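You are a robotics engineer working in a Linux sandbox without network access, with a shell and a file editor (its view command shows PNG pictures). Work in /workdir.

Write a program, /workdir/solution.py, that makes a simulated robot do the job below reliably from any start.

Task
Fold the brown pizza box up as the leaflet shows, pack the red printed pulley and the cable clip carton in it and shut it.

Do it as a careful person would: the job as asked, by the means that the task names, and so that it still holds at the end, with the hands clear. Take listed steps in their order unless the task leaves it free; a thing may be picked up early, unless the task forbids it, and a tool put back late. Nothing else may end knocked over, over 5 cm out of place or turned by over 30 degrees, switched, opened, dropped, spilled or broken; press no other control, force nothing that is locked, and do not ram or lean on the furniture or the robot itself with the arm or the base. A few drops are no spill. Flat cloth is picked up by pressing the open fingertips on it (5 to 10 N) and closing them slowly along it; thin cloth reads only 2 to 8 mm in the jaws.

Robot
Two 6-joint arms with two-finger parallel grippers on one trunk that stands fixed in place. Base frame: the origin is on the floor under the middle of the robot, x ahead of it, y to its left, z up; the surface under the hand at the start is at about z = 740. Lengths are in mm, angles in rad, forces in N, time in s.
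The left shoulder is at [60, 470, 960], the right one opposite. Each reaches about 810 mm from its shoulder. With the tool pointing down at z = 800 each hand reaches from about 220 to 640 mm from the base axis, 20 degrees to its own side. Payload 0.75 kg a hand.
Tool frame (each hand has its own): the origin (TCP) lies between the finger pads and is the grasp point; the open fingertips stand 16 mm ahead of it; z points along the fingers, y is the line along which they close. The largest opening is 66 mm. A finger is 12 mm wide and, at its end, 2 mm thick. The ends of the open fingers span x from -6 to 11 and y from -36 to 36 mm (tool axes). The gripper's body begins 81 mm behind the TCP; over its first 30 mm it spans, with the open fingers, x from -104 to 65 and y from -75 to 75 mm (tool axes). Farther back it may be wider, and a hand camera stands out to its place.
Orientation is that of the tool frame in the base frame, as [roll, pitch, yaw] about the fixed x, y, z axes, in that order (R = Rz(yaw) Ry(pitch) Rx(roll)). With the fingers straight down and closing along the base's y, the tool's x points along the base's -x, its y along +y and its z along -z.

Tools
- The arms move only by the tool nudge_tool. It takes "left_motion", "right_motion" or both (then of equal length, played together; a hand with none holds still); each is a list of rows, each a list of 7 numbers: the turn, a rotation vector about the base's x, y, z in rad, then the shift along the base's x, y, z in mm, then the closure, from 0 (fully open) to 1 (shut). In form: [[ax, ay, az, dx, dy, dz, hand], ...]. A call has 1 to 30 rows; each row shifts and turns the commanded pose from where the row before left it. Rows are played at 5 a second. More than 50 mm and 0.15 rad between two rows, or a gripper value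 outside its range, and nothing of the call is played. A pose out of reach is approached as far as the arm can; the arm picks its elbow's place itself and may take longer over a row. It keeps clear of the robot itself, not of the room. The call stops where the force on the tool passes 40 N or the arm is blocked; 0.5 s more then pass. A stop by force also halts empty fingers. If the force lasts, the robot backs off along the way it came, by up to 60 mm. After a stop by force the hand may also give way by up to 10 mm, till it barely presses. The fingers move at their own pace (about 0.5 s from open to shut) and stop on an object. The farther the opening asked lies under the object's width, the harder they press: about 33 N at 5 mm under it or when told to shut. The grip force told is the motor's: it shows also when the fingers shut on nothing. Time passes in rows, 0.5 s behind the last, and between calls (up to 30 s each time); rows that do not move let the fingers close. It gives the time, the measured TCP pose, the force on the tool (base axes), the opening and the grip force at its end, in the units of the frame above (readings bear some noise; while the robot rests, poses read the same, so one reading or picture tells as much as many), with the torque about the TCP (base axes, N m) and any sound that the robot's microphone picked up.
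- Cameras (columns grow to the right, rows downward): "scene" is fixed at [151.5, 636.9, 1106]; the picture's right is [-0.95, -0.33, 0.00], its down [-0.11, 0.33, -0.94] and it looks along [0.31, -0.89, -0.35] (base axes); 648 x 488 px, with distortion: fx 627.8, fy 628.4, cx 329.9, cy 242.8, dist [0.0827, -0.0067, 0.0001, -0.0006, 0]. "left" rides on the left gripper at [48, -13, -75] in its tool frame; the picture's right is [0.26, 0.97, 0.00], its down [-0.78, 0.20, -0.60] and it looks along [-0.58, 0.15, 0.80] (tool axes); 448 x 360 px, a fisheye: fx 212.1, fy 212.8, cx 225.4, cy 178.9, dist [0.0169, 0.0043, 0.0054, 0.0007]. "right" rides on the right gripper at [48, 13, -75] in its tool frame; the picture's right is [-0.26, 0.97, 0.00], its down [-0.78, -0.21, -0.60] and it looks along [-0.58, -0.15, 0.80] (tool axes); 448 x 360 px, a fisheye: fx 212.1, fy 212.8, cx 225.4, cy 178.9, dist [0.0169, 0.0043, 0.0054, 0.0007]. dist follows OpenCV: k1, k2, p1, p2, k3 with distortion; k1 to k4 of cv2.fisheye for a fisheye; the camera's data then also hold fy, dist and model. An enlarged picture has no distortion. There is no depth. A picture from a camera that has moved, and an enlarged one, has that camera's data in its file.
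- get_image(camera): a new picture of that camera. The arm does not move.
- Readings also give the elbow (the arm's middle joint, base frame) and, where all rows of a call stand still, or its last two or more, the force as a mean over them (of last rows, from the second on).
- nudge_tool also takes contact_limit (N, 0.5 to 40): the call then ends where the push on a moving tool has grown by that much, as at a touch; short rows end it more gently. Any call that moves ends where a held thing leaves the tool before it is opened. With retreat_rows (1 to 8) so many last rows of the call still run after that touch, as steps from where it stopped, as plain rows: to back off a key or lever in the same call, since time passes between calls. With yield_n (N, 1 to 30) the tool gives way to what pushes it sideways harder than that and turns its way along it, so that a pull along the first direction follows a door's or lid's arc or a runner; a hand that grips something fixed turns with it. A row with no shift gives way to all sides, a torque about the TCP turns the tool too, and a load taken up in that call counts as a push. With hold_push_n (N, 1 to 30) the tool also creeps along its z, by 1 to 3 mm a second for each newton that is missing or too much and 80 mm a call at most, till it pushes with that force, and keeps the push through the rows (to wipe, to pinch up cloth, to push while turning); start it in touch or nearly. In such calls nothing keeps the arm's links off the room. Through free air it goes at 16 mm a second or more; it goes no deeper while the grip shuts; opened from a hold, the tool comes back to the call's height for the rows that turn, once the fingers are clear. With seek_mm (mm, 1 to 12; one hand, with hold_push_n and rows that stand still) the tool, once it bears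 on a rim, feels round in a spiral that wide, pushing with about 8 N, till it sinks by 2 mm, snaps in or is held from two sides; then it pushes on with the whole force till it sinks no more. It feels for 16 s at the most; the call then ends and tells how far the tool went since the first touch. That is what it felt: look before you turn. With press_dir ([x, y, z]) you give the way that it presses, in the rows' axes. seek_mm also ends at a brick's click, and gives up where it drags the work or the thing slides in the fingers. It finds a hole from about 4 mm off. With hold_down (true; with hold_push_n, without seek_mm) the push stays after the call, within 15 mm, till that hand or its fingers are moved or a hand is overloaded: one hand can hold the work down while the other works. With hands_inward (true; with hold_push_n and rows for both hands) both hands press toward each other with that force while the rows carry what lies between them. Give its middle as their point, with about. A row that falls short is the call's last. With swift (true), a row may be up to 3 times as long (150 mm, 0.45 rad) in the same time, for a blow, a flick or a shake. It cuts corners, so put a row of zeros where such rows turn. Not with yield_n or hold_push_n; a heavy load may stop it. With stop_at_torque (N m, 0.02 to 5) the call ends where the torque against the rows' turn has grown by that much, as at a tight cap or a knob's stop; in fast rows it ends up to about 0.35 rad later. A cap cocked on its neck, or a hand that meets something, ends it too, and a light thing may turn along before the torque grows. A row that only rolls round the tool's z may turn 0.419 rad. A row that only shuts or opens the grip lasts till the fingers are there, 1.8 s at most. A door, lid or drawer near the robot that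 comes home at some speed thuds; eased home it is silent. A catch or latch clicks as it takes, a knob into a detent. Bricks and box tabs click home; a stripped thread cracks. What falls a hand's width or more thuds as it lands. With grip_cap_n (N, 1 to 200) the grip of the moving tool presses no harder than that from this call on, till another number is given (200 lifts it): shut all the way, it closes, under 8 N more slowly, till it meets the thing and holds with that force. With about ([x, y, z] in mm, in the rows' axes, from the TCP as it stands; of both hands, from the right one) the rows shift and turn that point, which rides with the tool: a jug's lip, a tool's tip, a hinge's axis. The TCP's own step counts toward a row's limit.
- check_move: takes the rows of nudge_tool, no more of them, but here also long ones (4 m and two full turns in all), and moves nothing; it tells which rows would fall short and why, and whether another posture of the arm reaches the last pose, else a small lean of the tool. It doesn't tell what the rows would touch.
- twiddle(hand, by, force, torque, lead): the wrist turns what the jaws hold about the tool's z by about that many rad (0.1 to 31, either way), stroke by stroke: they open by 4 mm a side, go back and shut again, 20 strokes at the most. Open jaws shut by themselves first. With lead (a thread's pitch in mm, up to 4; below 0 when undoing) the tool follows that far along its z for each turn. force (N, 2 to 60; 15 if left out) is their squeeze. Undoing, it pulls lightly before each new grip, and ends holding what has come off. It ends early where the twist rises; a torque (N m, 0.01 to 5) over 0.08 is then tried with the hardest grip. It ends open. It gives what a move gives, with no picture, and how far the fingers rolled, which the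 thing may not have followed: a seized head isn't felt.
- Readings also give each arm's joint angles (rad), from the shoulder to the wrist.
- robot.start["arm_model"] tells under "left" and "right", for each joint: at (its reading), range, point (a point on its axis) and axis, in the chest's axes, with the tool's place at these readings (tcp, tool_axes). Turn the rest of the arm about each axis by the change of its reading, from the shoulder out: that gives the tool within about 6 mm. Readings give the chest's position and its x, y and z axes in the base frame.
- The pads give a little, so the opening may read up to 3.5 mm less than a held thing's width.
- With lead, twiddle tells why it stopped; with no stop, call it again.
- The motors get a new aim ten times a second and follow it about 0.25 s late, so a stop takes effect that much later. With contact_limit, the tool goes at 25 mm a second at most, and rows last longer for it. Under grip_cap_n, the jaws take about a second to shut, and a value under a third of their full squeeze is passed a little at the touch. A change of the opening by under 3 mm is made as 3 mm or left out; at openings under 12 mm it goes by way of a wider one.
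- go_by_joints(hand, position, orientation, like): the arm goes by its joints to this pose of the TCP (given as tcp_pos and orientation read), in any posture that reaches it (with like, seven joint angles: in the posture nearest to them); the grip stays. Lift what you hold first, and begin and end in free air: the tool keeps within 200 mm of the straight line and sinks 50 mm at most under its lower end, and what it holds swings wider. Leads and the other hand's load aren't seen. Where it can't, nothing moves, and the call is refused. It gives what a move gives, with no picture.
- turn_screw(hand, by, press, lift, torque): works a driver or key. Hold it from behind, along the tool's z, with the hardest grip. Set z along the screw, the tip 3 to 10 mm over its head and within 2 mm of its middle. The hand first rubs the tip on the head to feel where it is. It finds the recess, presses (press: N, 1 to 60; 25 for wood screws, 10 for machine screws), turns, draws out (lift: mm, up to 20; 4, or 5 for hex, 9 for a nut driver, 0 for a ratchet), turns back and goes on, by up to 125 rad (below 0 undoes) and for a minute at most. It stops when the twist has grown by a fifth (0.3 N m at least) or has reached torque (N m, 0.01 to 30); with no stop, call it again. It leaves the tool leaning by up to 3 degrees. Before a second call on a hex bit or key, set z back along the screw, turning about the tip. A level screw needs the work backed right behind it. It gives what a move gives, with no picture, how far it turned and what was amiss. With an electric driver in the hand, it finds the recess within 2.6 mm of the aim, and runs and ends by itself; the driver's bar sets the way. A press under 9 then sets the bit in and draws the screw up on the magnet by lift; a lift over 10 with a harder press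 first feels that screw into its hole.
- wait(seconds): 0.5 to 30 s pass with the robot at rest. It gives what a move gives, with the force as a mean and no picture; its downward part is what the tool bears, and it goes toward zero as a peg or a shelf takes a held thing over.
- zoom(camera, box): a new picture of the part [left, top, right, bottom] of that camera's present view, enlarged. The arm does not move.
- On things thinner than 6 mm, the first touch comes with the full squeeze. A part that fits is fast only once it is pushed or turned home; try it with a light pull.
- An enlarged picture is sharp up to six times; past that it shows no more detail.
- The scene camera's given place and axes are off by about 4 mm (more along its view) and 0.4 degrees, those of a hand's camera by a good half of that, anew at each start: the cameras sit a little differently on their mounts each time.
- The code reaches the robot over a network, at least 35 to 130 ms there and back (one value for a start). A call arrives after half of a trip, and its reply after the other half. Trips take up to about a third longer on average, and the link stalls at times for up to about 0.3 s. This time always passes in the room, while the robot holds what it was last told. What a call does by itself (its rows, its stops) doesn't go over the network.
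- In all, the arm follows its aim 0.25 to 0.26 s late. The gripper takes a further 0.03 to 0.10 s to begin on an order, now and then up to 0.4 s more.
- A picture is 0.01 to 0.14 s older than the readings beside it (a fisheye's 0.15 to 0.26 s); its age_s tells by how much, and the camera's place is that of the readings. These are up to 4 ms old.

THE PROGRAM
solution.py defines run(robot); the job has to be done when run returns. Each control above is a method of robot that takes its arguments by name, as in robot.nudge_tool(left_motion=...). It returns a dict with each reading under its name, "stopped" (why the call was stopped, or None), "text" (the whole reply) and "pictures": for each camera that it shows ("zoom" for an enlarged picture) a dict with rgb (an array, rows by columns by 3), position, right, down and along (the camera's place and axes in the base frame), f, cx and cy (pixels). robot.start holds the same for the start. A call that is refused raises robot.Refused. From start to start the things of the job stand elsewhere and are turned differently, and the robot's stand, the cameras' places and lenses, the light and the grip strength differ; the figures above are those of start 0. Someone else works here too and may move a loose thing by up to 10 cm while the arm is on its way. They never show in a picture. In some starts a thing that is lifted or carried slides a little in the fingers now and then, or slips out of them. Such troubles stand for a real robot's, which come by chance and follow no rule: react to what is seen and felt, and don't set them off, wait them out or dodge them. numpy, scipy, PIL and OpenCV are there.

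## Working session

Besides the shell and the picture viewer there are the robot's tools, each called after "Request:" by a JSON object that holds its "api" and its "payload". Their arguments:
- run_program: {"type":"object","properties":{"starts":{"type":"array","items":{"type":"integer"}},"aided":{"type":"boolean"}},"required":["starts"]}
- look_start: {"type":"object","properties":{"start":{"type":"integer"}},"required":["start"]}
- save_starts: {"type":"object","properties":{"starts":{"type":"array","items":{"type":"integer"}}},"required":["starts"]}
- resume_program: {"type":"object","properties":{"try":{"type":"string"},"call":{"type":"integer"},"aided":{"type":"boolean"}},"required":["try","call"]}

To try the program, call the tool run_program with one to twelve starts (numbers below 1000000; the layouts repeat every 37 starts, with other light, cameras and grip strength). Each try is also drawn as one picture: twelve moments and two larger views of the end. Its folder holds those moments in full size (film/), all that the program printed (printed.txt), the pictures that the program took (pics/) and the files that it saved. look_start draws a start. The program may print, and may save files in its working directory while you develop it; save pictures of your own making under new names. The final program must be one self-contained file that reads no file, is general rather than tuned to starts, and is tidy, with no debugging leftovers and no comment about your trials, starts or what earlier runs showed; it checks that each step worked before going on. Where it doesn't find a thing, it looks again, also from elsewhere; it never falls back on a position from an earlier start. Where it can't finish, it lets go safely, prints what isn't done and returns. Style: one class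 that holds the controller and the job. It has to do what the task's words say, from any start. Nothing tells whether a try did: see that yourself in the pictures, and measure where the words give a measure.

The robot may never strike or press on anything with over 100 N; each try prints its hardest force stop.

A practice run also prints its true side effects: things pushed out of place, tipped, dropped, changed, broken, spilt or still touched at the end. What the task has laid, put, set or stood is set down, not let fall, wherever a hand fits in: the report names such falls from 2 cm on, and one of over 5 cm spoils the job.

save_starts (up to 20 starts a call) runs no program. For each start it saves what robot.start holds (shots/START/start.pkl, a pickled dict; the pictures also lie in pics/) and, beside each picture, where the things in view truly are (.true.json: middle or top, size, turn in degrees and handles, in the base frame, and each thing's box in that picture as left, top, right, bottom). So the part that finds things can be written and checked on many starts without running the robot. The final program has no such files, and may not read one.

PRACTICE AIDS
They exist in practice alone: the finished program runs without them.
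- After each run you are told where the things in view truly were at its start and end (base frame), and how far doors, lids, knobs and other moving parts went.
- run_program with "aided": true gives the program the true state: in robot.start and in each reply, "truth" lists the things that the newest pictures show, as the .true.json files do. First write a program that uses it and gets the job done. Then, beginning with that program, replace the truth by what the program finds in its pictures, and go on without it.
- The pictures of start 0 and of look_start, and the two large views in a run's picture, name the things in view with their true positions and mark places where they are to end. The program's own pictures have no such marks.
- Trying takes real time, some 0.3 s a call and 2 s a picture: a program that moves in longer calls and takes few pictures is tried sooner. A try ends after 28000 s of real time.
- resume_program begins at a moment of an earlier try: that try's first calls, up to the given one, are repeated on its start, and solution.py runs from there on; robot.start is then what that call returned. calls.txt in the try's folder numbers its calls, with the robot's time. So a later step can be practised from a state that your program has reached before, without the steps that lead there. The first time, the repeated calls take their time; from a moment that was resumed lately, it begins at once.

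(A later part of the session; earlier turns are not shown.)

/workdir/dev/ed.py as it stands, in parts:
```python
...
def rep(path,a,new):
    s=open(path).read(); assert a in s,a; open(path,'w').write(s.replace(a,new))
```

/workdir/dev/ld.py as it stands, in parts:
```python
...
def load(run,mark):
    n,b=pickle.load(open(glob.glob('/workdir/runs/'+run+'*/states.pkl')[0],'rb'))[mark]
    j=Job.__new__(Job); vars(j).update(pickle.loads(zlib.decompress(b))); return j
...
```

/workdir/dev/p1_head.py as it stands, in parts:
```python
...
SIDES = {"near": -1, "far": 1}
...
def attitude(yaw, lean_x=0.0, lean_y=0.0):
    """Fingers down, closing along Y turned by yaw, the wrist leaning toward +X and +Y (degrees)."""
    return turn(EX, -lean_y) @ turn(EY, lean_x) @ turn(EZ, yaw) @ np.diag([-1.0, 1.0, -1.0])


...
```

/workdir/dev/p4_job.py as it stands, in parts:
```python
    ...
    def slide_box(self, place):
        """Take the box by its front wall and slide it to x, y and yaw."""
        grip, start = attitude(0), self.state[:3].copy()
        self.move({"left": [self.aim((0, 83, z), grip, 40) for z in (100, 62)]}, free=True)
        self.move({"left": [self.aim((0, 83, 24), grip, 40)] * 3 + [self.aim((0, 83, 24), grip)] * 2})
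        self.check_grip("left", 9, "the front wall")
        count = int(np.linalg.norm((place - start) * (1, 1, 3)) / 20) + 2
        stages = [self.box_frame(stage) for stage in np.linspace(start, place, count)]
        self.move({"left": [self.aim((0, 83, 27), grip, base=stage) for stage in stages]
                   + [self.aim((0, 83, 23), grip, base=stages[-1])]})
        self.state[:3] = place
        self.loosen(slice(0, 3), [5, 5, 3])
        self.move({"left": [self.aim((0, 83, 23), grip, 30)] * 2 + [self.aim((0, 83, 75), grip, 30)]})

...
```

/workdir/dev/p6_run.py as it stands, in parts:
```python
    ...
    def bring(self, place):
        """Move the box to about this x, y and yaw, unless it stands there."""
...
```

```bash
cd /workdir/dev; cat p6_run.py
```

```text
    # ------------------------------------------------------------------ the steps

    def survey(self, yaws):
        """Look the table over from high up with both hands and find the box."""
        if self.angle("back") > 20:
            for hand in HANDS:
                self.park(hand, 450, 230, 260)
        else:
            self.move({"left": [self.aim((380, 170, 230), attitude(-90, 0, 5), SPAN, base=GROUND)],
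                       "right": [self.aim((380, -150, 230), attitude(0, 0, -15), SPAN, base=GROUND)]}, free=True)
        views = [self.picture(hand) for hand in HANDS]
        self.judge(views, [{}, *self.doubts], yaws)
        return views

    def find_blank(self):
        self.room = self.measure_room(self.survey(range(-180, 180, 20)))

    def bring(self, place):
        """Move the box to about this x, y and yaw, unless it stands there."""
        for slack in (1, 1, 1.3, 1.6, 2):
            if np.abs((self.state[:3] - place) / (7, 12, 5)).max() < slack:
                return
            if self.locked:
                self.move({"right": [self.aim((440, -300, 200), attitude(0, 0, -30), SPAN, base=GROUND)]}, free=True)
                self.slide_box(np.array(place, float))
                self.move({"left": [self.aim((0, 110, 130), attitude(0, -15, 0), SPAN)]}, free=True)
                self.look("left", 28)
                continue
            flat = self.angle("far wall") < 20
            levels = {"left": 100 if flat else 20, "right": -130}
            self.drag(np.array(place, float), {
                hand: (np.clip(350 - carry(self.box_frame(), (0, level, 0))[0], -55, 55) * flat, level)
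                for hand, level in levels.items()})
            self.move({"left": [self.aim((0, 90, 140), attitude(-90, 0, 10), SPAN)],
                       "right": [self.aim((0, -130, 140), attitude(-90, 0, -20), SPAN)]}, free=True)
            self.look("left", 28)
            self.look("right")
        raise Trouble("the box can't be brought into place")

    def wall_place(self):
        return max(388, self.room.near + 156), max(55, self.room.right + 365), -5

    def fold_up(self, panel, hand, level, rotation, peak, dwell, holder, view_from):
        """Fold a flat panel up while the other hand holds the card down, and see that it stands."""
        if self.angle(panel) > 0.42 * peak:
            return
        self.doubts = [{panel: angle} for angle in (0.6 * peak if dwell else 0.47 * peak, 0.25 * peak, 4)]
        self.hold(OTHER[hand], *holder)
        if self.angle(panel) < 15:
            self.crack(panel, hand, level, rotation)
        self.bend(panel, hand, level, rotation, peak, dwell)
        self.move({hand: [view_from]}, free=True)
        self.judge([self.picture(hand)], self.doubts)
        if self.angle(panel) < 0.38 * peak:
            raise Trouble(f"the {panel} does not stand")
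        self.let_go(OTHER[hand])

    def fold_wall(self, side):
        self.bring(self.wall_place())
        rotation, peak = (attitude(-85, 5, 30), 140) if side == "far" else (attitude(-95, -5, 15), 135)
        level, sign = np.clip(107 - self.state[1], 0, 52), SIDES[side]
        self.fold_up(side + " wall", "left", level, rotation, peak, 12, ((-15 * sign, level - 6), attitude(-90, 0, -37)),
                     self.aim((95 * sign, level + 25, 130), attitude(-90, 0, 15), SPAN))

    def fold_ears(self, end, hand, rotation, peak, dwell, least, view_from):
        """Sweep both ears of one end inward till they stay past the least angle."""
        ears = [f"{side} {end} ear" for side in SIDES]
        for _ in range(3):
            self.move({hand: [view_from]}, free=True)
            view = self.look(hand)
            short = [ear for ear in ears if self.read_crease(view, ear, -16, 120) < least]
            if not short:
                return
            for ear in short:
                self.sweep_ear(ear, hand, rotation, peak, dwell)
        raise Trouble(f"the {end} ears don't stay in")

    def fold_back_ears(self):
        self.bring(self.wall_place())
        view_from = self.aim((0, -135, 110), attitude(-90, 0, -25), SPAN)
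        self.move({"right": [view_from]}, free=True)
        self.hold("left", (0, 10), attitude(-90, 0, 30))
        self.fold_ears("back", "right", attitude(-90, 0, -25), 135, 4, 60, view_from)
        self.let_go("left")

    def hold_near_wall(self):
        """The right hand takes the near wall and keeps the box down by it, unless it does so already."""
        grip = attitude(-90, 0, -25)
        if 0.8 < self.opening("right") < 6:
            return
        self.move({"left": [self.aim((0, 130, 130), attitude(-90, 0, 20), SPAN)],
                   "right": [self.aim((-40, -20, 110), grip, SPAN)]}, free=True)
        self.look("right")
        self.grip_wall("right", 0, grip)
        self.move({"right": [self.aim((-81.5, 0, 22), grip, push=-15 * EZ)] * 2})
        self.expect({"near wall": 90}, 2)

    def fold_front_ears(self):
        self.bring(self.wall_place())
        self.hold_near_wall()
        self.fold_ears("front", "left", attitude(-90, 0, 27), 135, 4, 65, self.aim((0, 120, 125), attitude(-90, 0, 20), SPAN))

    def fold_front(self):
        """Raise the front wall and bend its top over; both spring half way back."""
        self.hold_near_wall()
        self.doubts = [{"front": front, "rim": rim, "inner": 2} for front, rim in ((50, 48), (48, 5), (10, 5))]
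        lean, (x, y, yaw) = attitude(0, 0, 33), self.state[:3]
        self.move({"left": [self.aim((0, 150, 130), attitude(0, 0, 25), SPAN)]}, free=True)
        self.raise_front((x, min(y, self.room.left - 205), yaw))
        self.move({"left": [self.on_inner(-44, (90, rim, inner), lean, 24, 1, force, stride=4)
                            for rim, inner, force in ((25, 10, 7), (40, 10, 6), (55, 8, 5), (70, 8, 4), (85, 8, 3))]})
        self.dwell(3)
        self.move({"left": [self.on_inner(-44, angles, lean, 24, 1, 0) for angles in ((90, 70, 0), (80, 50, 0), (60, 40, 0), (45, 35, 0))]
                   + [self.aim((-44, 150, 110), lean, 24, 1), self.aim((0, 150, 115), attitude(0, 0, 20), 60, -1)]}, free=True)
        self.loosen(slice(0, 3), [4, 4, 2])
        self.judge([self.picture("left")], self.doubts)
        if min(self.angle("front"), self.angle("rim")) < 28:
            raise Trouble("the front wall does not stand")

    def roll_inner_wall(self):
        """Bring the front wall upright again and roll the inner wall down into the box with one finger."""
        front, rim, inner = (self.angle(panel) for panel in ("front", "rim", "inner"))
        self.move({"left": [raised(self.on_inner(0, (front - 8, rim - 5, inner), attitude(0, 0, 20), 60, -1, 0, 176), z)
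                            for z in (30, 0)]}, free=True)
        track = [self.on_inner(0, (front + (90 - front) * share, rim + (88 - rim) * share, inner + 5 * share),
                               attitude(0, 0, 20 - 17 * share), 60, -1, 4 * share, 176, stride=6) for share in (0.3, 0.6, 0.8, 1)]
        for angle, force in ((15, 7), (25, 8), (40, 6), (55, 5), (66, 4)):
            y = carry(self.folded(front=90, rim=92, inner=angle)["inner"], (0, 176, 0))[1]
            if angle > inner:
                track += [self.on_inner(0, (90, 92, angle), attitude(0), min(60, 91 - y), -1, force, 176, stride=4)] * 2
        self.move({"left": track})

    def press_tabs_home(self):
        """Pinch the double wall, rocking the hand to ease the tabs over the floor, and draw it down till they click."""
        def at(z, width=0.0, lean=0.0, **more):
            return self.aim((0, 83.2, z), attitude(0, 0, lean), width, **more)

        for width in (50, 26, 26, 26):
            self.move({"left": [at(12, width, -3)] * 3 + [at(12, 0, lean) for lean in (1, 5, 5, -3, 5, -3, 5, 0)]}, grip_cap_n=200)
            if self.opening("left") < 13:
                self.move({"left": [at(12)] * 3}, grip_cap_n=8)
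                for z, push in ((8, 6), (6, 10), (5, 14)):
                    if not self.clicks:
                        self.move({"left": [at(z, stride=2, push=-push * EZ)]})
            if self.clicks:
                break
        self.move({"left": [at(12, width) for width in (14, 14, 30, 30)] + [at(75, 30)]}, grip_cap_n=200)

    def lock_front(self):
        """Roll the inner wall down into the box and press its tabs into their slots."""
        self.hold_near_wall()
        self.doubts = [{"front": 89.5, "rim": 83, "inner": 96.5}, {"front": 51, "rim": 55, "inner": 45}]
        if self.angle("front") < 78:
            self.clicks = 0
            self.roll_inner_wall()
        else:
            self.move({"left": [self.aim((0, 83.2, z), attitude(0), 50) for z in (100, 60)]}, free=True)
        self.press_tabs_home()
        self.move({"left": [self.aim((0, 110, 130), attitude(0, 0, 15), SPAN)]}, free=True)
        if self.judge([self.picture("left")], self.doubts) or not self.clicks:
            raise Trouble("the tabs have not taken")
        self.expect({"front": 89.5, "rim": 83, "inner": 96.5,
                     **{f"{side} {part}": 89.5 for side in SIDES for part in ("wall", "front ear")}}, 0.7)
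        self.locked, grip = True, attitude(-90, 0, -25)
        self.move({"right": [self.aim((-81.5, 0, z), grip, width) for z, width in ((22, 0), (22, 30), (22, 30), (90, 30))]})

    def lid_place(self):
        return max(380, self.room.near + 148), max(150, self.room.right + 400), 0

    def fold_wing(self, side):
        self.bring(self.lid_place())
        view_from = self.aim((0, -265, 130), attitude(-90, 0, -20), SPAN)
        self.move({"left": [self.aim((0, -120, 130), attitude(-90, 0, 25))], "right": [view_from]}, free=True)
        rotation = attitude(-95, 5, -28) if side == "far" else attitude(-85, -5, -22)
        self.fold_up(side + " wing", "right", -243, rotation, 165, 8, ((-15 * SIDES[side], -205), attitude(-90, 0, 30)), view_from)

    def fold_flap(self):
        self.bring(self.lid_place())
        self.move({"right": [self.aim((0, -320, 110), attitude(-45, -10, -15), SPAN)]}, free=True)
        self.fold_up("flap", "right", -15, attitude(-5, -28, -5), 112, 0, ((20, -202), attitude(-65, 0, 32)),
                     self.aim((0, -350, 100), attitude(0, -10, -25), SPAN))

    def fold_back(self):
        """Set the back ears square, so that they leave room for the back wall, and raise that wall."""
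        self.bring(self.lid_place())
        view_from = self.aim((0, -190, 120), attitude(-90, 0, -35), SPAN)
        self.move({"left": [self.aim((0, -100, 130), attitude(-45, 0, 25)), self.aim((0, 25, 110), attitude(0, 0, 27))]}, free=True)
        self.hold("left", (0, 25), attitude(0, 0, 27))
        self.fold_ears("back", "right", attitude(-90, 0, -35), 155, 8, 86, view_from)
        self.move({"right": [self.aim((0, -250, 130), attitude(-45, 0, -35), SPAN), self.aim((0, -340, 100), attitude(0, 0, -33), 30)]},
                  free=True)
        self.read_crease(self.look("right"), "flap", 20, 90)
        self.doubts = [{"back": back, "lid": lid} for back, lid in ((44, 16), (20, 5), (10, 45))]
        self.raise_back()
        self.let_go("left")
        self.judge([self.picture(hand) for hand in HANDS], self.doubts)
        if self.angle("back") < 28:
            raise Trouble("the back wall does not stand")

    def pack(self, name):
        """Fetch a thing with the nearer hand and set it down in the box, whose lid is turned toward the robot."""
        self.bring((max(340, self.room.near + 110), 30, -90))
        for _ in range(6):
            place = self.search(name)
            hand = "left" if place[1] > 0 else "right"
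            if np.linalg.norm(place[:2] - self.arms[hand].points[0][:2]) > 575 or place[0] < 500:
                place = self.draw_near(name, hand, place)
            if place is not None and self.put_in(name, hand, place):
                return
        raise Trouble(f"the {name} can't be taken")

    def bring_lid_over(self):
        """The right hand pushes the lid over while the left holds the box; then the left takes the lid and the right the box."""
        steep, behind = attitude(0, 0, 50), attitude(0, 0, -45)
        self.move({"left": [self.aim((0, 80, z), steep) for z in (90, 62)]}, free=True)
        self.touch_down("left", 52, 12)

        def on_lid(back, lid, reach=80, force=0.0, off=0.0):
            return self.on_lid(back, lid, (0, reach), attitude(0, 0, -60), force=force, along=-force / 2, off=off)

        back, lid, flap = (self.angle(panel) for panel in ("back", "lid", "flap"))
        self.move({"right": [on_lid(back, lid, reach, off=off) for reach, off in ((190, 60), (110, 40), (80, 10))]}, free=True)
        self.move({"right": [on_lid(up, max(over, lid), force=2) for up, over in ((55, 18), (65, 22), (75, 26), (85, 30), (90, 35))]},
                  free=True)
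        self.move({"right": [on_lid(90, over, force=2) for over in (max(42, lid), max(50, lid), 56)]}, free=True)
        self.move({"left": [self.shifted("left"), self.aim((0, 125, 70), steep), self.aim((0, 130, 170), attitude(0, 0, 25), 50),
                            raised(self.astride(57, flap, 34, off=(0, 5)), 20)]}, free=True)
        self.move({"left": [self.astride(over, flap, 34, off=(0, 5)) for over in (57, 60, 63)]}, free=True)
        self.move({"right": [on_lid(90, 56, off=15), self.aim((0, -100, 90), attitude(0, 0, -55)), self.aim((0, -108, 46), behind)]},
                  free=True)
        self.move({"right": [self.aim((0, -88, 46), behind, stride=6, push=EY)]})

    def tuck_flap(self):
        """Bend the flap well in, then lower the lid till the flap's edge is behind the front wall."""
        def play(*stages):
            for lid, flap, reach, force, off in stages:
                self.move({"left": [self.astride(lid, flap, reach, force, (off, 0))],
                           "right": [self.shifted("right", push=(1 + force) * EY)]})

        play((64, 65, 34, 1, 4), (64, 80, 34, 2, 6), (64.5, 95, 34, 3, 6), (65, 108, 34, 3.5, 5))
        for extra in (0, 6, 12):
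            play((66, 116 + extra, 34, 3.5, 2), (71, 116 + extra, 32, 3.5, 0), (75.5, 114 + extra, 29, 3.5, 0),
                 (79.5, 108 + extra, 26, 3, 0))
            if self.lag("left")[2] < 5:
                return
        raise Trouble("the flap does not go in")

    def shut_lid(self):
        self.bring((380, 60, 0))
        self.move({"left": [self.aim((0, 90, 130), attitude(0, 0, 25), SPAN)],
                   "right": [self.aim((-40, -290, 150), attitude(0, 0, -45), SPAN)]}, free=True)
        self.look("left")
        self.look("right")
        self.doubts = [{"back": back, "lid": lid, "flap": flap} for back, lid, flap in ((88, 92, 88), (88, 80, 85), (51, 52, 55), (51, 52, 30))]
        self.bring_lid_over()
        self.tuck_flap()

        def on_top(lid, lean, width, push=1):
            point = carry(self.folded(back=89, lid=lid)["lid"], (0, -278, 0))
            return self.aim(point, attitude(0, 0, lean), width, -1, 6, -push * EZ)

        self.move({"left": [on_top(*stage) for stage in ((80, 40, 35), (81, 30, 39), (82, 20, 43), (83, 10, 43), (84, 0, 40))],
                   "right": [self.shifted("right", push=2 * EY)]})
        self.move({"left": [on_top(*stage) for stage in ((85, 0, 36), (86, 0, 33), (88, 0, 30, 2), (90, 0, 30, 2.5), (90, 0, 30, 2.5))]})
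        height = self.tip("left", -1)[2]
        self.dwell(6)
        behind = attitude(0, 0, -45)
        self.move({"left": [self.shifted("left", (0, 0, z), stride=stride) for z, stride in ((8, 4), (60, 45))]
                   + [self.aim((0, 170, 200), attitude(0, 0, 25), SPAN)],
                   "right": [self.aim((0, -110, 50), behind), self.aim((0, -230, 120), behind, SPAN)]}, free=True)
        self.loosen(slice(0, 3), [4, 6, 2])
        if self.judge([self.picture(hand) for hand in HANDS], self.doubts) or height > 58:
            raise Trouble("the lid is not shut")

    def withdraw(self):
        """Let go and lift both hands clear."""
        for hand in HANDS:
            for shift in ((0, 0, 0), -40 * self.box_frame()[:3, :3].T @ self.pose(hand)[:3, 2], 90 * EZ):
                with suppress(Trouble):
                    if self.tip(hand)[2] < 130:
                        width = min(SPAN, self.opening(hand) + 14) if not np.any(shift) else None
                        self.move({hand: [self.shifted(hand, shift, width, 20)] * 2}, grip_cap_n=200)

    def attempt(self, step, *arguments):
        """Do a step; after a trouble, clear the hands, find the box anew and try again."""
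        self.doubts = []
        for tries_left in (3, 2, 1, 0):
            try:
                if tries_left < 3 and self.room:
                    self.survey(self.state[2] + np.arange(-40, 41, 20))
                return step(*arguments)
            except Trouble as trouble:
                print(f"{step.__name__} {' '.join(arguments)}: {trouble}")
                self.withdraw()
                if not tries_left:
                    raise

    def steps(self):
        return [("find the blank", self.find_blank),
                *((f"fold the {side} wall up", self.fold_wall, side) for side in ("far", "near")),
                ("fold the back ears in", self.fold_back_ears),
                ("fold the front ears in", self.fold_front_ears),
                ("fold the front wall up", self.fold_front),
                ("lock the inner wall's tabs", self.lock_front),
                *((f"fold the {side} wing in", self.fold_wing, side) for side in ("far", "near")),
                ("fold the flap in", self.fold_flap),
                ("fold the back wall up", self.fold_back),
                *((f"pack the {name}", self.pack, name) for name in ITEMS),
                ("shut the lid", self.shut_lid)]

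    def work(self):
        for hand in HANDS:
            self.fit_fingers(self.prepared(hand, self.reading["pictures"][hand]))
        steps = self.steps()
        for index, (_, *step) in enumerate(steps):
            try:
                self.attempt(*step)
            except Trouble:
                print("Not done:", ", ".join(what for what, *_ in steps[index:]))
                return
        print("The box is folded, packed and shut.")


def run(robot):
    Job(robot).work()
```

```bash
cd /workdir/dev; cat dry.py full.py harness.py mk.py ed.py col.py; cat ../ls_ ../cl ../lk
```

```text
#!/usr/bin/env python3
# dry run with ideal arms and stubbed senses: exceptions, reach, joint limits, hand-to-hand gaps
import sys
from col import *
GAP='g' in sys.argv[1:]
class Mock:
    class Refused(Exception): pass
    def __init__(s): s.start=pickle.load(open('/workdir/shots/2/start.pkl','rb')); s.n=0; s.t=0; s.notes={}
    def reply(s):
        r=dict(s.j.reading); r.update(stopped=None,text='click' if s.cap==8 else ''); return r
    def wait(s,seconds): assert .5<=seconds<=30; s.n+=1; s.t+=seconds; return s.reply()
    cap=200
    def nudge_tool(s,left_motion=None,right_motion=None,grip_cap_n=None):
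        s.n+=1; s.cap=grip_cap_n or s.cap; r=s.reply(); rows={'left':left_motion,'right':right_motion}; N=len(left_motion or right_motion); s.t+=.2*N+.6
        assert 1<=N<=30
        for i in range(N):
            for h in HANDS:
                if not rows[h]: continue
                row=np.array(rows[h][i]); assert np.linalg.norm(row[:3])<=.15 and np.linalg.norm(row[3:6])<=50 and 0<=row[6]<=1,row
                s.cmd[h]=nudged(s.cmd[h],np.r_[row[3:6],row[:3]]); s.w[h]=66*(1-row[6])
                s.q[h],_,miss=s.j.inverse(h,s.cmd[h],s.q[h]); lim=s.j.arms[h].limits
                m=min((s.q[h]-lim[:,0]).min(),(lim[:,1]-s.q[h]).min())
                if miss>1 or m<.04: s.note(h+' limit',m if miss<1 else -miss,s.q[h].round(2))
                reach=np.linalg.norm(carry(s.cmd[h],(0,0,-200))-(60,470*OUTWARD[h],960))
                if reach>592: s.note(h+' reach',-round(reach),'')
            if GAP and (i%2 or i==N-1):
                P={h:{k:carry(s.cmd[h],v[::3]) for k,v in hand_parts(h,s.w[h]).items()} for h in HANDS}
                if np.linalg.norm(s.cmd['left'][:3,3]-s.cmd['right'][:3,3])<330:
                    g=gap(P['left'],P['right'])
                    if g[0]<22: s.note('gap',g[0],g[1:])
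        for h in HANDS:
            r[h+'_tcp_pos']=s.cmd[h][:3,3].copy(); r[h+'_orientation']=Rotation.from_matrix(s.cmd[h][:3,:3]).as_euler('xyz')
            q=np.zeros(7); q[JOINTS]=s.q[h]; r[h+'_joint angles']=q; r[h+'_gripper_width']=max(s.w[h],s.held[h]); r[h+'_force']=np.array([0,0,s.fz[h]])
        return r
    def note(s,k,v,x):
        import traceback
        where='/'.join(f.name for f in traceback.extract_stack() if f.filename=='<string>' and f.name not in('move','attempt'))
        k=(where,k)
        if k not in s.notes or v<s.notes[k][0]: s.notes[k]=(v,x)
class Dry(Job):
    def learn_sag(j,h): pass
    def picture(j,h): j.robot.n+=1; return SimpleNamespace(hand=h)
    def look(j,h,reach=12): return j.picture(h)
    def judge(j,views,guesses,yaws=()): j.expect(guesses[0],1); return 0
    def read_crease(j,v,p,lo,hi): return j.angle(p)
    def measure_room(j,v): return j.given
    def check_grip(j,h,w,t): j.robot.held[h]=w if 'wall' in t and h=='right' else 0; j.reading[h+'_gripper_width']=w
    def lag(j,h): return np.zeros(3)
    def touch_down(j,h,height,push,finger=0):
        j.move({h:[j.shifted(h,(0,0,height+3-j.tip(h,finger)[2]))]}); j.move({h:[j.shifted(h,push=-push*EZ)]}); return height+3
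    def hold(j,h,point,rot):
        j.move({h:[j.aim((*point,z),rot) for z in(75,6)]}); j.bearing=-24*EZ; j.move({h:[j.shifted(h,push=j.bearing)]}); j.robot.held[h]=0
    def find_item(j,v,name,floor=0.):
        if floor: return 1,np.r_[j.state[:2],0]
        return 1,j.items[name].copy()
    def draw_near(j,name,h,place):
        j.items[name]=Job.draw_near(j,name,h,place); return j.items[name]
    def bend(j,panel,*a): Job.bend(j,panel,*a)
CASES=[((387,10,13),(200,206,-472),((587,59,10),(596,-76,0))),((439,204,-7),(230,406,-272),((635,-68,69),(644,136,0))),((337,-21,-7),(200,256,-422),((531,-121,119),(670,10,0))),((424,-28,40),(230,206,-472),((660,-200,156),(646,230,0)))]
for box,room,items in CASES[:2] if GAP else CASES:
    R=Mock(); j=Dry(R); R.j=j; R.cmd={h:j.read_pose(h) for h in HANDS}; R.q={h:j.read_joints(h) for h in HANDS}; R.w={h:66 for h in HANDS}; R.held={h:0 for h in HANDS}; R.fz={h:9 for h in HANDS}
    j.state[:3]=box; j.given=SimpleNamespace(near=room[0],left=room[1],right=room[2]); j.items=dict(carton=np.array(items[0],float),pulley=np.array(items[1],float))
    for what,*step in j.steps():
        try: j.attempt(*step)
        except Trouble as t: print('FAILED',what,t); break
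        if 'lock' in what: R.held['right']=0; j.reading['right_gripper_width']=30
    print(box,'calls',R.n,'time %.0f'%R.t)
    for k,v in R.notes.items(): print('   ',*k,np.round(v[0],2),v[1])
CALL_LIMIT=900; SIM_LIMIT=950
FIRST=globals().get('FIRST',0); LAST=globals().get('LAST',99)
def instrument(j,P):
    import builtins
    AB=lambda n:{v:k for k,v in NAMES.items()}[n]
    fit0=Job.fit_box
    def fit_box(self,view,reach=12):
        sh=fit0(self,view,reach); P.log('  fit',view.hand[0],round(sh,2),self.state[:3],' '.join('%s=%.0f'%(AB(k),self.angle(k)) for k in CREASE if abs(self.angle(k))>1.5)); return sh
    Job.fit_box=fit_box
    g0=Job.gauge
    def gauge(self,view,panel,angles):
        r=g0(self,view,panel,angles); P.log('  gauge',AB(panel),round(r[0]),round(r[1],2)); return r
    Job.gauge=gauge
    f0=Job.find_item
    def find_item(self,view,name,floor=0.):
        r=f0(self,view,name,floor); t=[t for k,t in P.truth.items() if k in('cable clip carton','red printed pulley') and name in k]
        P.log('  item',name,round(r[0],2),r[1],t and (t[0]['centre'],t[0]['yaw'],t[0]['tilt'])); return r
    Job.find_item=find_item
    t0=Job.touch_down
    def touch_down(self,hand,height,push,finger=0):
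        z=t0(self,hand,height,push,finger); P.log('  touch',hand[0],'err %.1f'%(z-height-abs(self.arms[hand].goal[2,0])*8.5)); return z
    Job.touch_down=touch_down
    c0=Job.judge
    def judge(self,views,guesses,yaws=()):
        r=c0(self,views,guesses,yaws); P.log('  judged',r,'cover %.2f'%self.coverage(views)(self.state[:3])); return r
    Job.judge=judge
    globals()['print']=lambda *a,**k: builtins.print(*a,**k) if k else (P.log('!! TROUBLE',*a),builtins.print(*a))
def experiment(j,P):
    instrument(j,P)
    if not RESUME:
        for h in HANDS: j.fit_fingers(j.prepared(h,j.reading['pictures'][h]))
    for k,(what,*step) in enumerate(j.steps()):
        if k<(RESUME[2] if RESUME else 0) or k>LAST: continue
        P.mark('s%d'%k); P.log('== step',k,what)
        j.attempt(*step)
        if k==0: P.log('== room',j.room)
    P.mark('end')

import pickle, time, base64, traceback, zlib
np.set_printoptions(precision=1,suppress=True,linewidth=200)
SHORT={'right side':'nS','left side':'fS','right front ear':'nFE','left front ear':'fFE','right back ear':'nBE','left back ear':'fBE','front wall':'FW','wall top':'WT','inner wall':'IW','back wall':'BW','lid':'LID','right lid wing':'nW','left lid wing':'fW','lid flap':'FL'}
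class Watchdog(BaseException): pass
class Proxy:
    def __init__(s,robot,calls,limit,simlimit):
        s._r=robot; s.start=robot.start; s.Refused=robot.Refused; s.n=calls; s.n0=calls; s.limit=limit; s.simlimit=simlimit; s.t0=robot.start.get('t',0); s.t=s.t0
        s.out=open('log.txt','w'); s.truth={}; s.pics=[]; s.note(robot.start); s.job=None; s.states={}; s.raw=[]
    def note(s,r):
        s.fresh=set()
        for t in r.get('truth') or []: s.truth[t['name']]=t; s.fresh.add(t['name'])
    def tr(s):
        b=s.truth.get('brown pizza box')
        if not b: return ''
        return 'box[%d %d %d] %.0f%s '%(*b['centre'],(b['yaw'])%360-180,' t%s'%b['tilt'] if b.get('tilt') else '')+' '.join('%s=%.1f'%(v,s.truth['brown pizza box '+k]['now']) for k,v in SHORT.items() if 'brown pizza box '+k in s.fresh and abs(s.truth['brown pizza box '+k]['now'])>0.45)
    def log(s,*a):
        print(*a,file=s.out); s.out.flush()
    def __getattr__(s,name):
        def call(**kw):
            s.n+=1
            if s.n-s.n0>s.limit or s.t-s.t0>s.simlimit: raise Watchdog('limit')
            j=s.job
            r=getattr(s._r,name)(**kw); s.note(r); s.t=r.get('t',s.t)
            if name in('get_image','zoom') and j is not None:
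                s.pics.append(dict(n=s.n,cam=kw['camera'],pic=list(r['pictures'].values())[0],truth=r.get('truth'),state=s.dump()))
                s.log('#%d pic %s'%(s.n,kw['camera']),s.tr())
            elif 't' in r and j is not None:
                old=j.reading; j.reading=r
                s.raw.append((s.n,{k:v for k,v in r.items() if k!='pictures'},{h:a.command.copy() for h,a in j.arms.items()}))
                ex=[l for l in r['text'].split('\n') if not l.startswith(('t:','left_','right_','chest','left joints','right joints','stops so far'))]
                s.log('#%d %.0fs'%(s.n,s.t),*['%s tip%s lag%s F%s w%.0f'%(h[0].upper(),j.tip(h),j.lag(h),j.box_frame()[:3,:3].T@j.force(h),r[h+'_gripper_width']) for h in HANDS if h+'_motion' in kw or name=='wait'],s.tr(),*[('!! '+e[:200]) for e in ex])
                j.reading=old
            return r
        return call
    def dump(s):
        d={k:v for k,v in vars(s.job).items() if k!='robot' and not callable(v)}
        d['reading']={k:v for k,v in d['reading'].items() if k not in('pictures','truth')}
        return zlib.compress(pickle.dumps(d))
    def mark(s,name):
        s.states[name]=(s.n,s.dump()); s.log('== mark',name,'call',s.n); pickle.dump(s.states,open('states.pkl','wb'))
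def run(robot):
    P=Proxy(robot,RESUME[0] if RESUME else 0,CALL_LIMIT,SIM_LIMIT)
    if RESUME:
        j=Job.__new__(Job); vars(j).update(pickle.loads(zlib.decompress(base64.b64decode(RESUME[1])))); j.robot=P; vars(j).setdefault("clicks",0); vars(j).setdefault("doubts",[])
    else: j=Job(P)
    P.job=j
    try: experiment(j,P)
    except BaseException as e:
        P.log(traceback.format_exc()[-900:]); print('EXC',repr(e)[:200])
    pickle.dump(P.pics,open('pics.pkl','wb')); pickle.dump(P.raw,open('raw.pkl','wb'))
import os,re
START=int(re.search(r'start(\d+)',os.getcwd()).group(1)) if re.search(r'start(\d+)',os.getcwd()) else 0
def look(j,P,h,reach=12):
    v=j.picture(h); sh=j.fit_box(v,reach)
    P.log('  fit',h,round(sh,2),j.state[:3],' '.join('%s=%.0f'%(k,j.angle(k)) for k in CREASE if abs(j.angle(k))>1),'dq',(j.joint_offsets(h)*1000).round())
    return sh
def ang(P,n): return P.truth['brown pizza box '+{v:k for k,v in SHORT.items()}[n]]['now']

NAMES={'nS':'near wall','fS':'far wall','nFE':'near front ear','fFE':'far front ear','nBE':'near back ear','fBE':'far back ear','FW':'front','WT':'rim','IW':'inner','BW':'back','LID':'lid','nW':'near wing','fW':'far wing','FL':'flap'}
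def opening(j,P):
    for h in HANDS: j.fit_fingers(j.prepared(h,j.reading['pictures'][h]))
    W=frame(position=(0,0,TABLE))
    j.move({'left':[j.aim((380,170,230),attitude(-90,0,5),66,base=W)],'right':[j.aim((380,-150,230),attitude(0,0,-15),66,base=W)]},free=True)
    j.find_blank(j.picture('left')); look(j,P,'right',28)
def cheat(j,P,h,sig=(3,3,1)):
    v=j.picture(h)
    j.expect({n:ang(P,k) for k,n in NAMES.items() if 'brown pizza box '+{v:k for k,v in SHORT.items()}[k] in P.truth},1.5); j.loosen(slice(0,3),sig)
    sh=j.fit_box(v,12); P.log('  fit',h,round(sh,2),j.state[:3])

def align(j,P,target):
    for k in range(3):
        err=j.state[:3]-target
        if np.abs(err/(8,12,4)).max()<1: break
        spots={}
        for h,Y in (('left',100),('right',-130)):
            x=carry(j.box_frame(),(0,Y,0))[0]; spots[h]=(np.clip(350-x,-55,55),Y)
        j.drag(np.array(target,float),spots)
        j.move({'left':[j.aim((0,90,140),attitude(-90,0,10),66)],'right':[j.aim((0,-130,140),attitude(-90,0,-20),66)]},free=True)
        look(j,P,'left',28); look(j,P,'right')
#!/usr/bin/env python3
# usage: mk.py experiment.py [run_folder mark]
import sys,pickle,base64,os
d='/workdir/dev/'
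parts=['p1_head.py','p2_motion.py','p3_vision.py' if os.path.exists(d+'p3_vision.py') else 'p3_stub.py']+(['p4_job.py'] if os.path.exists(d+'p4_job.py') else [])
parts+=['p5_pack.py','p6_run.py']
src=''.join(open(d+p).read() for p in parts)
res=None
if len(sys.argv)>2:
    import glob
    f=glob.glob('/workdir/runs/'+sys.argv[2]+'*/states.pkl')[0]
    n,b=pickle.load(open(f,'rb'))[sys.argv[3]]; res=(n,base64.b64encode(b).decode(),int(sys.argv[3][1:]) if sys.argv[3][1:].isdigit() else 0); print('resume',f.split('/')[-2],'call',n)
src+='\nRESUME=%r\nCALL_LIMIT=400\nSIM_LIMIT=700\n'%(res,)+open(d+'harness.py').read()+('LAST=%s\n'%os.environ['LAST'] if 'LAST' in os.environ else '')+open(d+sys.argv[1]).read()
compile(src,'s','exec'); open('/workdir/solution.py','w').write(src)
def sub(path,a,b,new):
    s=open(path).read(); i=s.index(a); k=s.index(b,i) if b else len(s); open(path,'w').write(s[:i]+new+s[k:])
def rep(path,a,new):
    s=open(path).read(); assert a in s,a; open(path,'w').write(s.replace(a,new))
from ld import *
from scipy.spatial import cKDTree
def boxpts(lo,hi,s=6):
    g=np.stack(np.meshgrid(*[np.linspace(a,b,max(2,int((b-a)/s)+1)) for a,b in zip(lo,hi)],indexing='ij'),-1).reshape(-1,3)
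    return g[((g==lo)|(g==hi)).any(1)]
def hand_parts(hand,w):
    f=[]
    for s in(-1,1):
        for b in np.arange(0,94,2.):
            x0=-1-.385*min(b,68); x1=9+.21*min(b,52)+(.6*(min(b,66)-52) if b>52 else 0); y0=w/2+.083*min(b,50); y1=w/2+1.2+.46*min(b,50)
            for x in np.linspace(x0,x1,5): f+=[(x,s*y0,16-b),(x,s*y1,16-b)]
            for x in (x0,x1): f+=[(x,s*(y0+y1)/2,16-b)]
    cy=-13 if hand=='left' else 13
    body=[(36*np.cos(a),36*np.sin(a),z) for a in np.arange(0,6.28,.2) for z in np.arange(-235,-100,6.)]
    return dict(finger=np.array(f),rail=boxpts((-32,-75,-102),(30,75,-77)),cam=boxpts((34,cy-14,-95),(65,cy+14,-66)),bracket=boxpts((-110,-25,-152),(-30,25,-103)),body=np.array(body))
def placed(j,hand,wp):
    q,J,miss=j.inverse(hand,wp.pose,wp.__dict__.get('q',seed(j,hand,wp.pose)))
    parts={k:carry(wp.pose,v) for k,v in hand_parts(hand,wp.width).items()}
    arm=j.arms[hand]; pose=np.eye(4); pts=[]
    for axis,point,a in zip(arm.axes,arm.points,q-arm.home):
        pts.append(carry(pose,point)); R=spin(axis*a); pose=pose@frame(R,point-R@point)
    e,wr=pts[2],carry(wp.pose,(0,0,-200)); d=unit(wr-e); u=unit(np.cross(d,EZ)); v=np.cross(d,u)
    parts['forearm']=np.array([e+(wr-e)*t+38*(u*np.cos(a)+v*np.sin(a)) for t in np.linspace(0,1,40) for a in np.arange(0,6.28,.3)])
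    return parts,q,miss
def seed(j,hand,pose):
    arm=j.arms[hand]; q=arm.home.copy(); start=j.forward(hand,q)[0]; way=twist_between(start,pose)
    for s in np.linspace(.1,1,10): q=j.inverse(hand,nudged(start,way*s),q)[0]
    return q
def gap(A,B):
    best=(1e9,)
    for ka,a in A.items():
        t=cKDTree(a)
        for kb,b in B.items():
            d=t.query(b)[0].min()
            if d<best[0]: best=(round(d),ka,kb)
    return best
def card(j,**ang):
    out={}
    for n,p in j.folded(**{k.replace('_',' '):v for k,v in ang.items()}).items():
        o=np.array(PANELS[n][3],np.float32); g=np.stack(np.meshgrid(np.arange(o[:,0].min(),o[:,0].max()+.1,3),np.arange(o[:,1].min(),o[:,1].max()+.1,3)),-1).reshape(-1,2)
        g=np.array([q for q in g if cv2.pointPolygonTest(o,(float(q[0]),float(q[1])),False)>=0]+list(np.concatenate([np.linspace(a,b,40) for a,b in zip(o,np.roll(o,-1,0))])))
        out[n]=carry(j.box_frame()@p,np.c_[g,np.full(len(g),1.3)])
    return out
def fresh(x=395,y=40,th=0):
    class R: start=pickle.load(open('/workdir/shots/2/start.pkl','rb'))
    j=Job(R); j.state[:3]=x,y,th; return j
def report(j,L=None,R=None,tag='',**ang):
    P={};s=tag
    for h,wp in(('left',L),('right',R)):
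        if wp is None: continue
        P[h],q,miss=placed(j,h,wp); lim=j.arms[h].limits
        reach=np.linalg.norm(carry(wp.pose,(0,0,-200))-(60,470*(1 if h=='left' else -1),960))
        low={k:v for k,v in P[h].items() if k!='finger'}
        s+=' | %s q%s%s reach %.0f minx %.0f z %.0f'%(h[0],q.round(1),' LIM' if ((q<lim[:,0])|(q>lim[:,1])).any() else '',reach,min(v[:,0].min() for v in low.values()),min(v[:,2].min() for v in low.values())-TABLE)+(' MISS%.0f'%miss if miss>1 else '')
        if ang: s+=' card%s'%(gap(low,card(j,**ang)),)
    if len(P)==2: s+=' | hands %s'%(gap(P['left'],P['right']),)
    print(s.replace("'",""))
#!/bin/bash
# summary of runs: steps, troubles, truth at the end of each step
for f in /workdir/runs/${1}*; do echo "${f##*/}"; awk '
/^#[0-9]+ [0-9]+s/{t=$2}
/box\[/{n=split($0,a," "); for(i=1;i<=n;i++) if(a[i]~/^[a-zA-Z]+=/){split(a[i],b,"="); v[b[1]]=int(b[2]+.5)}; match($0,/box\[[^]]*\] [-0-9]+/); bx=substr($0,RSTART+3,RLENGTH-3)}
/^== mark/{s=""; m=split("nS fS nFE fFE nBE fBE FW WT IW nW fW FL BW LID",K," "); for(i=1;i<=m;i++){k=K[i]; if(v[k]!=o[k] && (v[k]-o[k]>2||o[k]-v[k]>2)){s=s" "k"="v[k]; o[k]=v[k]}}; printf "%s%s(%s %s)%s%s", (nl?"  ":" | "), $3, $5, t, (bx!=obx?bx:""), s; obx=bx; nl=0}
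/TROUBLE|Error|Watchdog/{sub(/!! TROUBLE/,""); printf "\n   !! #%s %s\n", c, substr($0,1,130); nl=1}
/^#/{c=substr($1,2)}
END{print ""}' $f/log.txt | sed -E 's/ 74[12]\]/]/g'; done; date +%T
#!/usr/bin/env python3
# compact log: cl.py RUN from_call to_call  (shows only truth angles that changed)
import sys,glob,re
f=glob.glob('/workdir/runs/'+sys.argv[1]+'*/log.txt')[0]; a,b=int(sys.argv[2]),int(sys.argv[3])
old={}; n=0; obox=None; fit={}
for l in open(f):
    l=l.rstrip(); m=re.match(r'#(\d+)',l)
    if m: n=int(m.group(1))
    l=re.sub(r'\[ +','[',l); l=re.sub(r' +\]',']',l); l=re.sub(r' +',' ',l)
    l=re.sub(r'\[([^\]]*)\]',lambda m:'['+' '.join(('%.0f'%float(x) if re.match(r'-?[\d.]+$',x) else x) for x in m.group(1).split()).replace('-0 ','0 ')+']',l)
    if l.startswith('#'):
        def ch(m):
            k,v=m.group(1),float(m.group(2))
            if abs(old.get(k,-999)-v)<1.5: return ''
            old[k]=v; return ' %s=%.0f'%(k,v)
        l=re.sub(r' ([a-zA-Z]+)=(-?[\d.]+)',ch,l)
        m=re.search(r' box\[[^\]]*\] -?\d+',l)
        if m:
            if m.group(0)==obox: l=l.replace(m.group(0),'')
            obox=m.group(0)
        l=l.replace(' tip[','[').replace('the force on the tool passed its limit at ','')
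        l=re.sub(r'\(the readings.*','',l)
    elif l.startswith(' fit'):
        def ch(m):
            k,v=m.group(1),float(m.group(2))
            if abs(fit.get(k,-999)-v)<3: return ''
            fit[k]=v; return ' %s=%.0f'%(k,v)
        l=re.sub(r' ([a-zA-Z]+)=(-?[\d.]+)',ch,l)
    if a<=n<=b: print(l[:int(sys.argv[4]) if len(sys.argv)>4 else 200])
#!/bin/bash
# key lines of all logs of a run: lk run [pattern]
for f in /workdir/runs/${1}*; do echo ${f##*/}; sed 's/\. / /g; s/  */ /g; s/\[ /[/g; s/ \]/]/g; s/\.0\([],]\)/\1/g' $f/log.txt | grep -E "${2:-pic|!!|mark|Error|Trouble}" | cut -c1-${W:-170}; done; date +%T
```

```bash
cd /workdir/dev; cat ld.py; ./mk.py full.py; time python3 dry.py
```

```text
import pickle,zlib,glob,numpy as np
src=''.join(open('/workdir/dev/'+p).read() for p in ['p1_head.py','p2_motion.py','p3_vision.py']+(['p4_job.py','p5_pack.py','p6_run.py'] if glob.glob('/workdir/dev/p4_job.py') else []))
exec(src)
np.set_printoptions(precision=2,suppress=True,linewidth=200)
def load(run,mark):
    n,b=pickle.load(open(glob.glob('/workdir/runs/'+run+'*/states.pkl')[0],'rb'))[mark]
    j=Job.__new__(Job); vars(j).update(pickle.loads(zlib.decompress(b))); return j
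def pics(run):
    out=[]
    for p in pickle.load(open(glob.glob('/workdir/runs/'+run+'*/pics.pkl')[0],'rb')):
        j=Job.__new__(Job); vars(j).update(pickle.loads(zlib.decompress(p['state']))); p['job']=j; out.append(p)
    return out
pack pulley: the right hand can't reach [395.  30. 866.]
pack pulley: the right hand can't reach [395.  30. 866.]
pack pulley: the right hand can't reach [395.  30. 866.]
pack pulley: the right hand can't reach [395.  30. 866.]
FAILED pack the pulley the right hand can't reach [395.  30. 866.]
(387, 10, 13) calls 327 time 520
    pack/put_in right reach -598 
    pack/put_in right limit 0.03 [1.   1.19 0.61 0.   1.37 1.  ]
    withdraw right limit 0.04 [1.   1.19 0.6  0.   1.37 1.  ]
    withdraw right reach -596 
(439, 204, -7) calls 302 time 498
pack pulley: the left hand can't reach [663.  16. 804.]
pack pulley: the left hand can't reach [663.  16. 804.]
pack pulley: the left hand can't reach [663.  16. 804.]
pack pulley: the left hand can't reach [663.  16. 804.]
FAILED pack the pulley the left hand can't reach [663.  16. 804.]
(337, -21, -7) calls 293 time 465
(424, -28, 40) calls 302 time 501
real	0m10.800s
user	0m10.567s
sys	0m0.082s
```

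```bash
cd /workdir; python3 - <<'E'
import json,glob,numpy as np
for s in range(20):
    T={}
    for f in glob.glob('shots/%d/**/*.true.json'%s,recursive=True):
        d=json.load(open(f)); d=d if isinstance(d,list) else d.get('things',d)
        for t in d: T[t['name']]=t
    out=[]
    for n in('brown pizza box','cable clip carton','red printed pulley'):
        t=T.get(n)
        if t:
            c=np.array(t.get('centre',t.get('middle')))
            out.append('%s %s %d d=%d'%(n.split()[-1],c[:2].round(),t.get('yaw',0),np.hypot(c[0]-60,470-abs(c[1]))))
    print(s,*out,sep=' | ')
print(list(T))
E
```

```text
0 | box [380. -54.] -156 d=524 | carton [602. -98.] 87 d=657 | pulley [580.  16.] 78 d=690
1 | box [387.  10.] -167 d=564 | carton [587.  59.] -170 d=668 | pulley [596. -76.] -171 d=665
2 | box [416.  74.] -180 d=532 | carton [584. 223.] 111 d=579 | pulley [619. -61.] 167 d=692
3 | box [376.  -2.] 168 d=564 | carton [568. 125.] -11 d=614 | pulley [ 544. -101.] 149 d=608
4 | box [362.  58.] -150 d=510 | carton [595. -26.] -9 d=695 | pulley [605. 107.] -29 d=654
5 | box [385.  95.] 174 d=496 | carton [ 542. -112.] 17 d=600 | pulley [557. 130.] -78 d=602
6 | box [424. -28.] -159 d=572 | carton [ 628. -110.] 156 d=672 | pulley [646.  85.] 87 d=701
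7 | box [439. 204.] 173 d=463 | carton [635. -68.] 69 d=701 | pulley [644. 136.] -147 d=672
8 | box [337. -21.] 173 d=527 | carton [ 531. -121.] 119 d=586 | pulley [575. 106.] -80 d=630
9 | box [393.  12.] 178 d=566 | carton [ 612. -105.] 76 d=661 | pulley [570.  -9.] 13 d=687
10 | box [ 323. -103.] 148 d=451 | carton [ 538. -215.] -80 d=541 | pulley [548.  37.] 163 d=652
11 | box [378. -65.] -152 d=514 | carton [575. 118.] -126 d=623 | pulley [586.  10.] -51 d=698
12 | box [372.  20.] -175 d=547 | carton [ 573. -159.] 92 d=599 | pulley [637.  84.] 101 d=694
13 | box [344. -58.] 155 d=500 | carton [ 559. -170.] -4 d=582 | pulley [570.  86.] -120 d=638
14 | box [377.  -5.] -169 d=562 | carton [594. 150.] -119 d=622 | pulley [580. -26.] -105 d=683
15 | box [356.  87.] -175 d=484 | carton [ 570. -207.] -5 d=573 | pulley [573. 210.] 4 d=575
16 | box [378.  -6.] 173 d=562 | carton [ 568. -115.] 158 d=619 | pulley [574. 167.] 20 d=596
17 | box [317. -13.] -157 d=524 | carton [585.  87.] -57 d=649 | pulley [581.  -8.] 87 d=696
18 | box [ 454. -110.] 142 d=533 | carton [ 669. -176.] 124 d=676 | pulley [565. 172.] -165 d=586
19 | box [386.  16.] -165 d=558 | carton [609. 235.] -105 d=597 | pulley [573. 145.] -168 d=607
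['brown pizza box', 'red printed pulley', 'brown pizza box inside', 'cable clip carton', 'brown pizza box inner wall', 'brown pizza box left front ear', 'brown pizza box wall top', 'brown pizza box front wall', 'red scrap tray', 'brown pizza box right side', 'brown pizza box right back ear', 'brown pizza box back wall', 'brown pizza box right front ear', 'brown pizza box left side', 'black thumb nut', 'brown pizza box right lid wing']
```

```bash
cd /workdir/dev; python3 - <<'E'
from ed import *
rep('p6_run.py','self.bring((max(340, self.room.near + 110), 30, -90))','self.bring((max(340, self.room.near + 110), 0, -90))')
rep('p4_job.py','grip, start = attitude(0), self.state[:3].copy()','grip, start = attitude(0, -12), self.state[:3].copy()')
rep('dry.py','(670,10,0)','(610,10,0)')
E
time python3 dry.py; time python3 dry.py g
```

```text
(387, 10, 13) calls 302 time 497
(439, 204, -7) calls 302 time 498
(337, -21, -7) calls 302 time 496
(424, -28, 40) calls 302 time 501
(387, 10, 13) calls 302 time 497
    fold_wall/fold_up/crack gap 10 ('finger', 'cam')
    fold_wall/fold_up/bend gap 7 ('finger', 'cam')
    fold_back_ears/fold_ears/sweep_ear gap 19 ('bracket', 'cam')
    fold_front gap 18 ('finger', 'cam')
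    fold_wing/fold_up gap 9 ('bracket', 'cam')
    fold_wing/fold_up/crack gap 2 ('bracket', 'cam')
    fold_wing/fold_up/bend gap 1 ('bracket', 'cam')
    fold_wing/fold_up/let_go gap 4 ('bracket', 'cam')
    fold_flap gap 14 ('bracket', 'cam')
    fold_flap/fold_up/crack gap 14 ('rail', 'finger')
    fold_flap/fold_up/bend gap 18 ('rail', 'finger')
(439, 204, -7) calls 302 time 498
    fold_wall/fold_up/crack gap 10 ('finger', 'cam')
    fold_wall/fold_up/bend gap 7 ('finger', 'cam')
    fold_back_ears/fold_ears/sweep_ear gap 21 ('bracket', 'cam')
    fold_front gap 19 ('finger', 'cam')
    fold_wing/fold_up gap 9 ('bracket', 'cam')
    fold_wing/fold_up/crack gap 2 ('bracket', 'cam')
    fold_wing/fold_up/bend gap 1 ('bracket', 'cam')
    fold_wing/fold_up/let_go gap 4 ('bracket', 'cam')
    fold_flap gap 14 ('bracket', 'cam')
    fold_flap/fold_up/crack gap 14 ('rail', 'finger')
    fold_flap/fold_up/bend gap 18 ('rail', 'finger')
real	0m9.858s
user	0m9.842s
sys	0m0.091s

real	0m15.617s
user	0m15.717s
sys	0m0.044s
```

```bash
cd /workdir/dev; python3 - <<'E'
from ed import *
rep('p6_run.py','((-15 * SIDES[side], -205), attitude(-90, 0, 30))','((-15 * SIDES[side], -203), attitude(-90, 0, 35))')
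E
python3 dry.py g | head -14; python3 dry.py; ./mk.py full.py
```

```text
(387, 10, 13) calls 302 time 497
    fold_wall/fold_up/crack gap 10 ('finger', 'cam')
    fold_wall/fold_up/bend gap 7 ('finger', 'cam')
    fold_back_ears/fold_ears/sweep_ear gap 19 ('bracket', 'cam')
    fold_front gap 18 ('finger', 'cam')
    fold_wing/fold_up/crack gap 2 ('bracket', 'cam')
    fold_wing/fold_up/let_go gap 18 ('bracket', 'cam')
    fold_wing/fold_up/bend gap 7 ('bracket', 'cam')
    fold_flap/fold_up/crack gap 12 ('rail', 'finger')
    fold_flap/fold_up/bend gap 17 ('rail', 'finger')
(439, 204, -7) calls 302 time 498
    fold_wall/fold_up/crack gap 10 ('finger', 'cam')
    fold_wall/fold_up/bend gap 7 ('finger', 'cam')
    fold_back_ears/fold_ears/sweep_ear gap 21 ('bracket', 'cam')
(387, 10, 13) calls 302 time 497
(439, 204, -7) calls 302 time 498
(337, -21, -7) calls 302 time 496
(424, -28, 40) calls 302 time 501
```

```bash
cd /workdir/dev; python3 - <<'E'
from ed import *
rep('p6_run.py','"right", -243, rotation','"right", -248, rotation')
E
python3 dry.py g | head -11; python3 dry.py; ./mk.py full.py
```

```text
(387, 10, 13) calls 302 time 497
    fold_wall/fold_up/crack gap 10 ('finger', 'cam')
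    fold_wall/fold_up/bend gap 7 ('finger', 'cam')
    fold_back_ears/fold_ears/sweep_ear gap 19 ('bracket', 'cam')
    fold_front gap 18 ('finger', 'cam')
    fold_wing/fold_up/crack gap 3 ('bracket', 'cam')
    fold_wing/fold_up/let_go gap 18 ('bracket', 'cam')
    fold_wing/fold_up/bend gap 9 ('bracket', 'cam')
    fold_flap/fold_up/crack gap 12 ('rail', 'finger')
    fold_flap/fold_up/bend gap 17 ('rail', 'finger')
(439, 204, -7) calls 302 time 498
(387, 10, 13) calls 302 time 497
(439, 204, -7) calls 302 time 498
(337, -21, -7) calls 302 time 496
(424, -28, 40) calls 302 time 501
```

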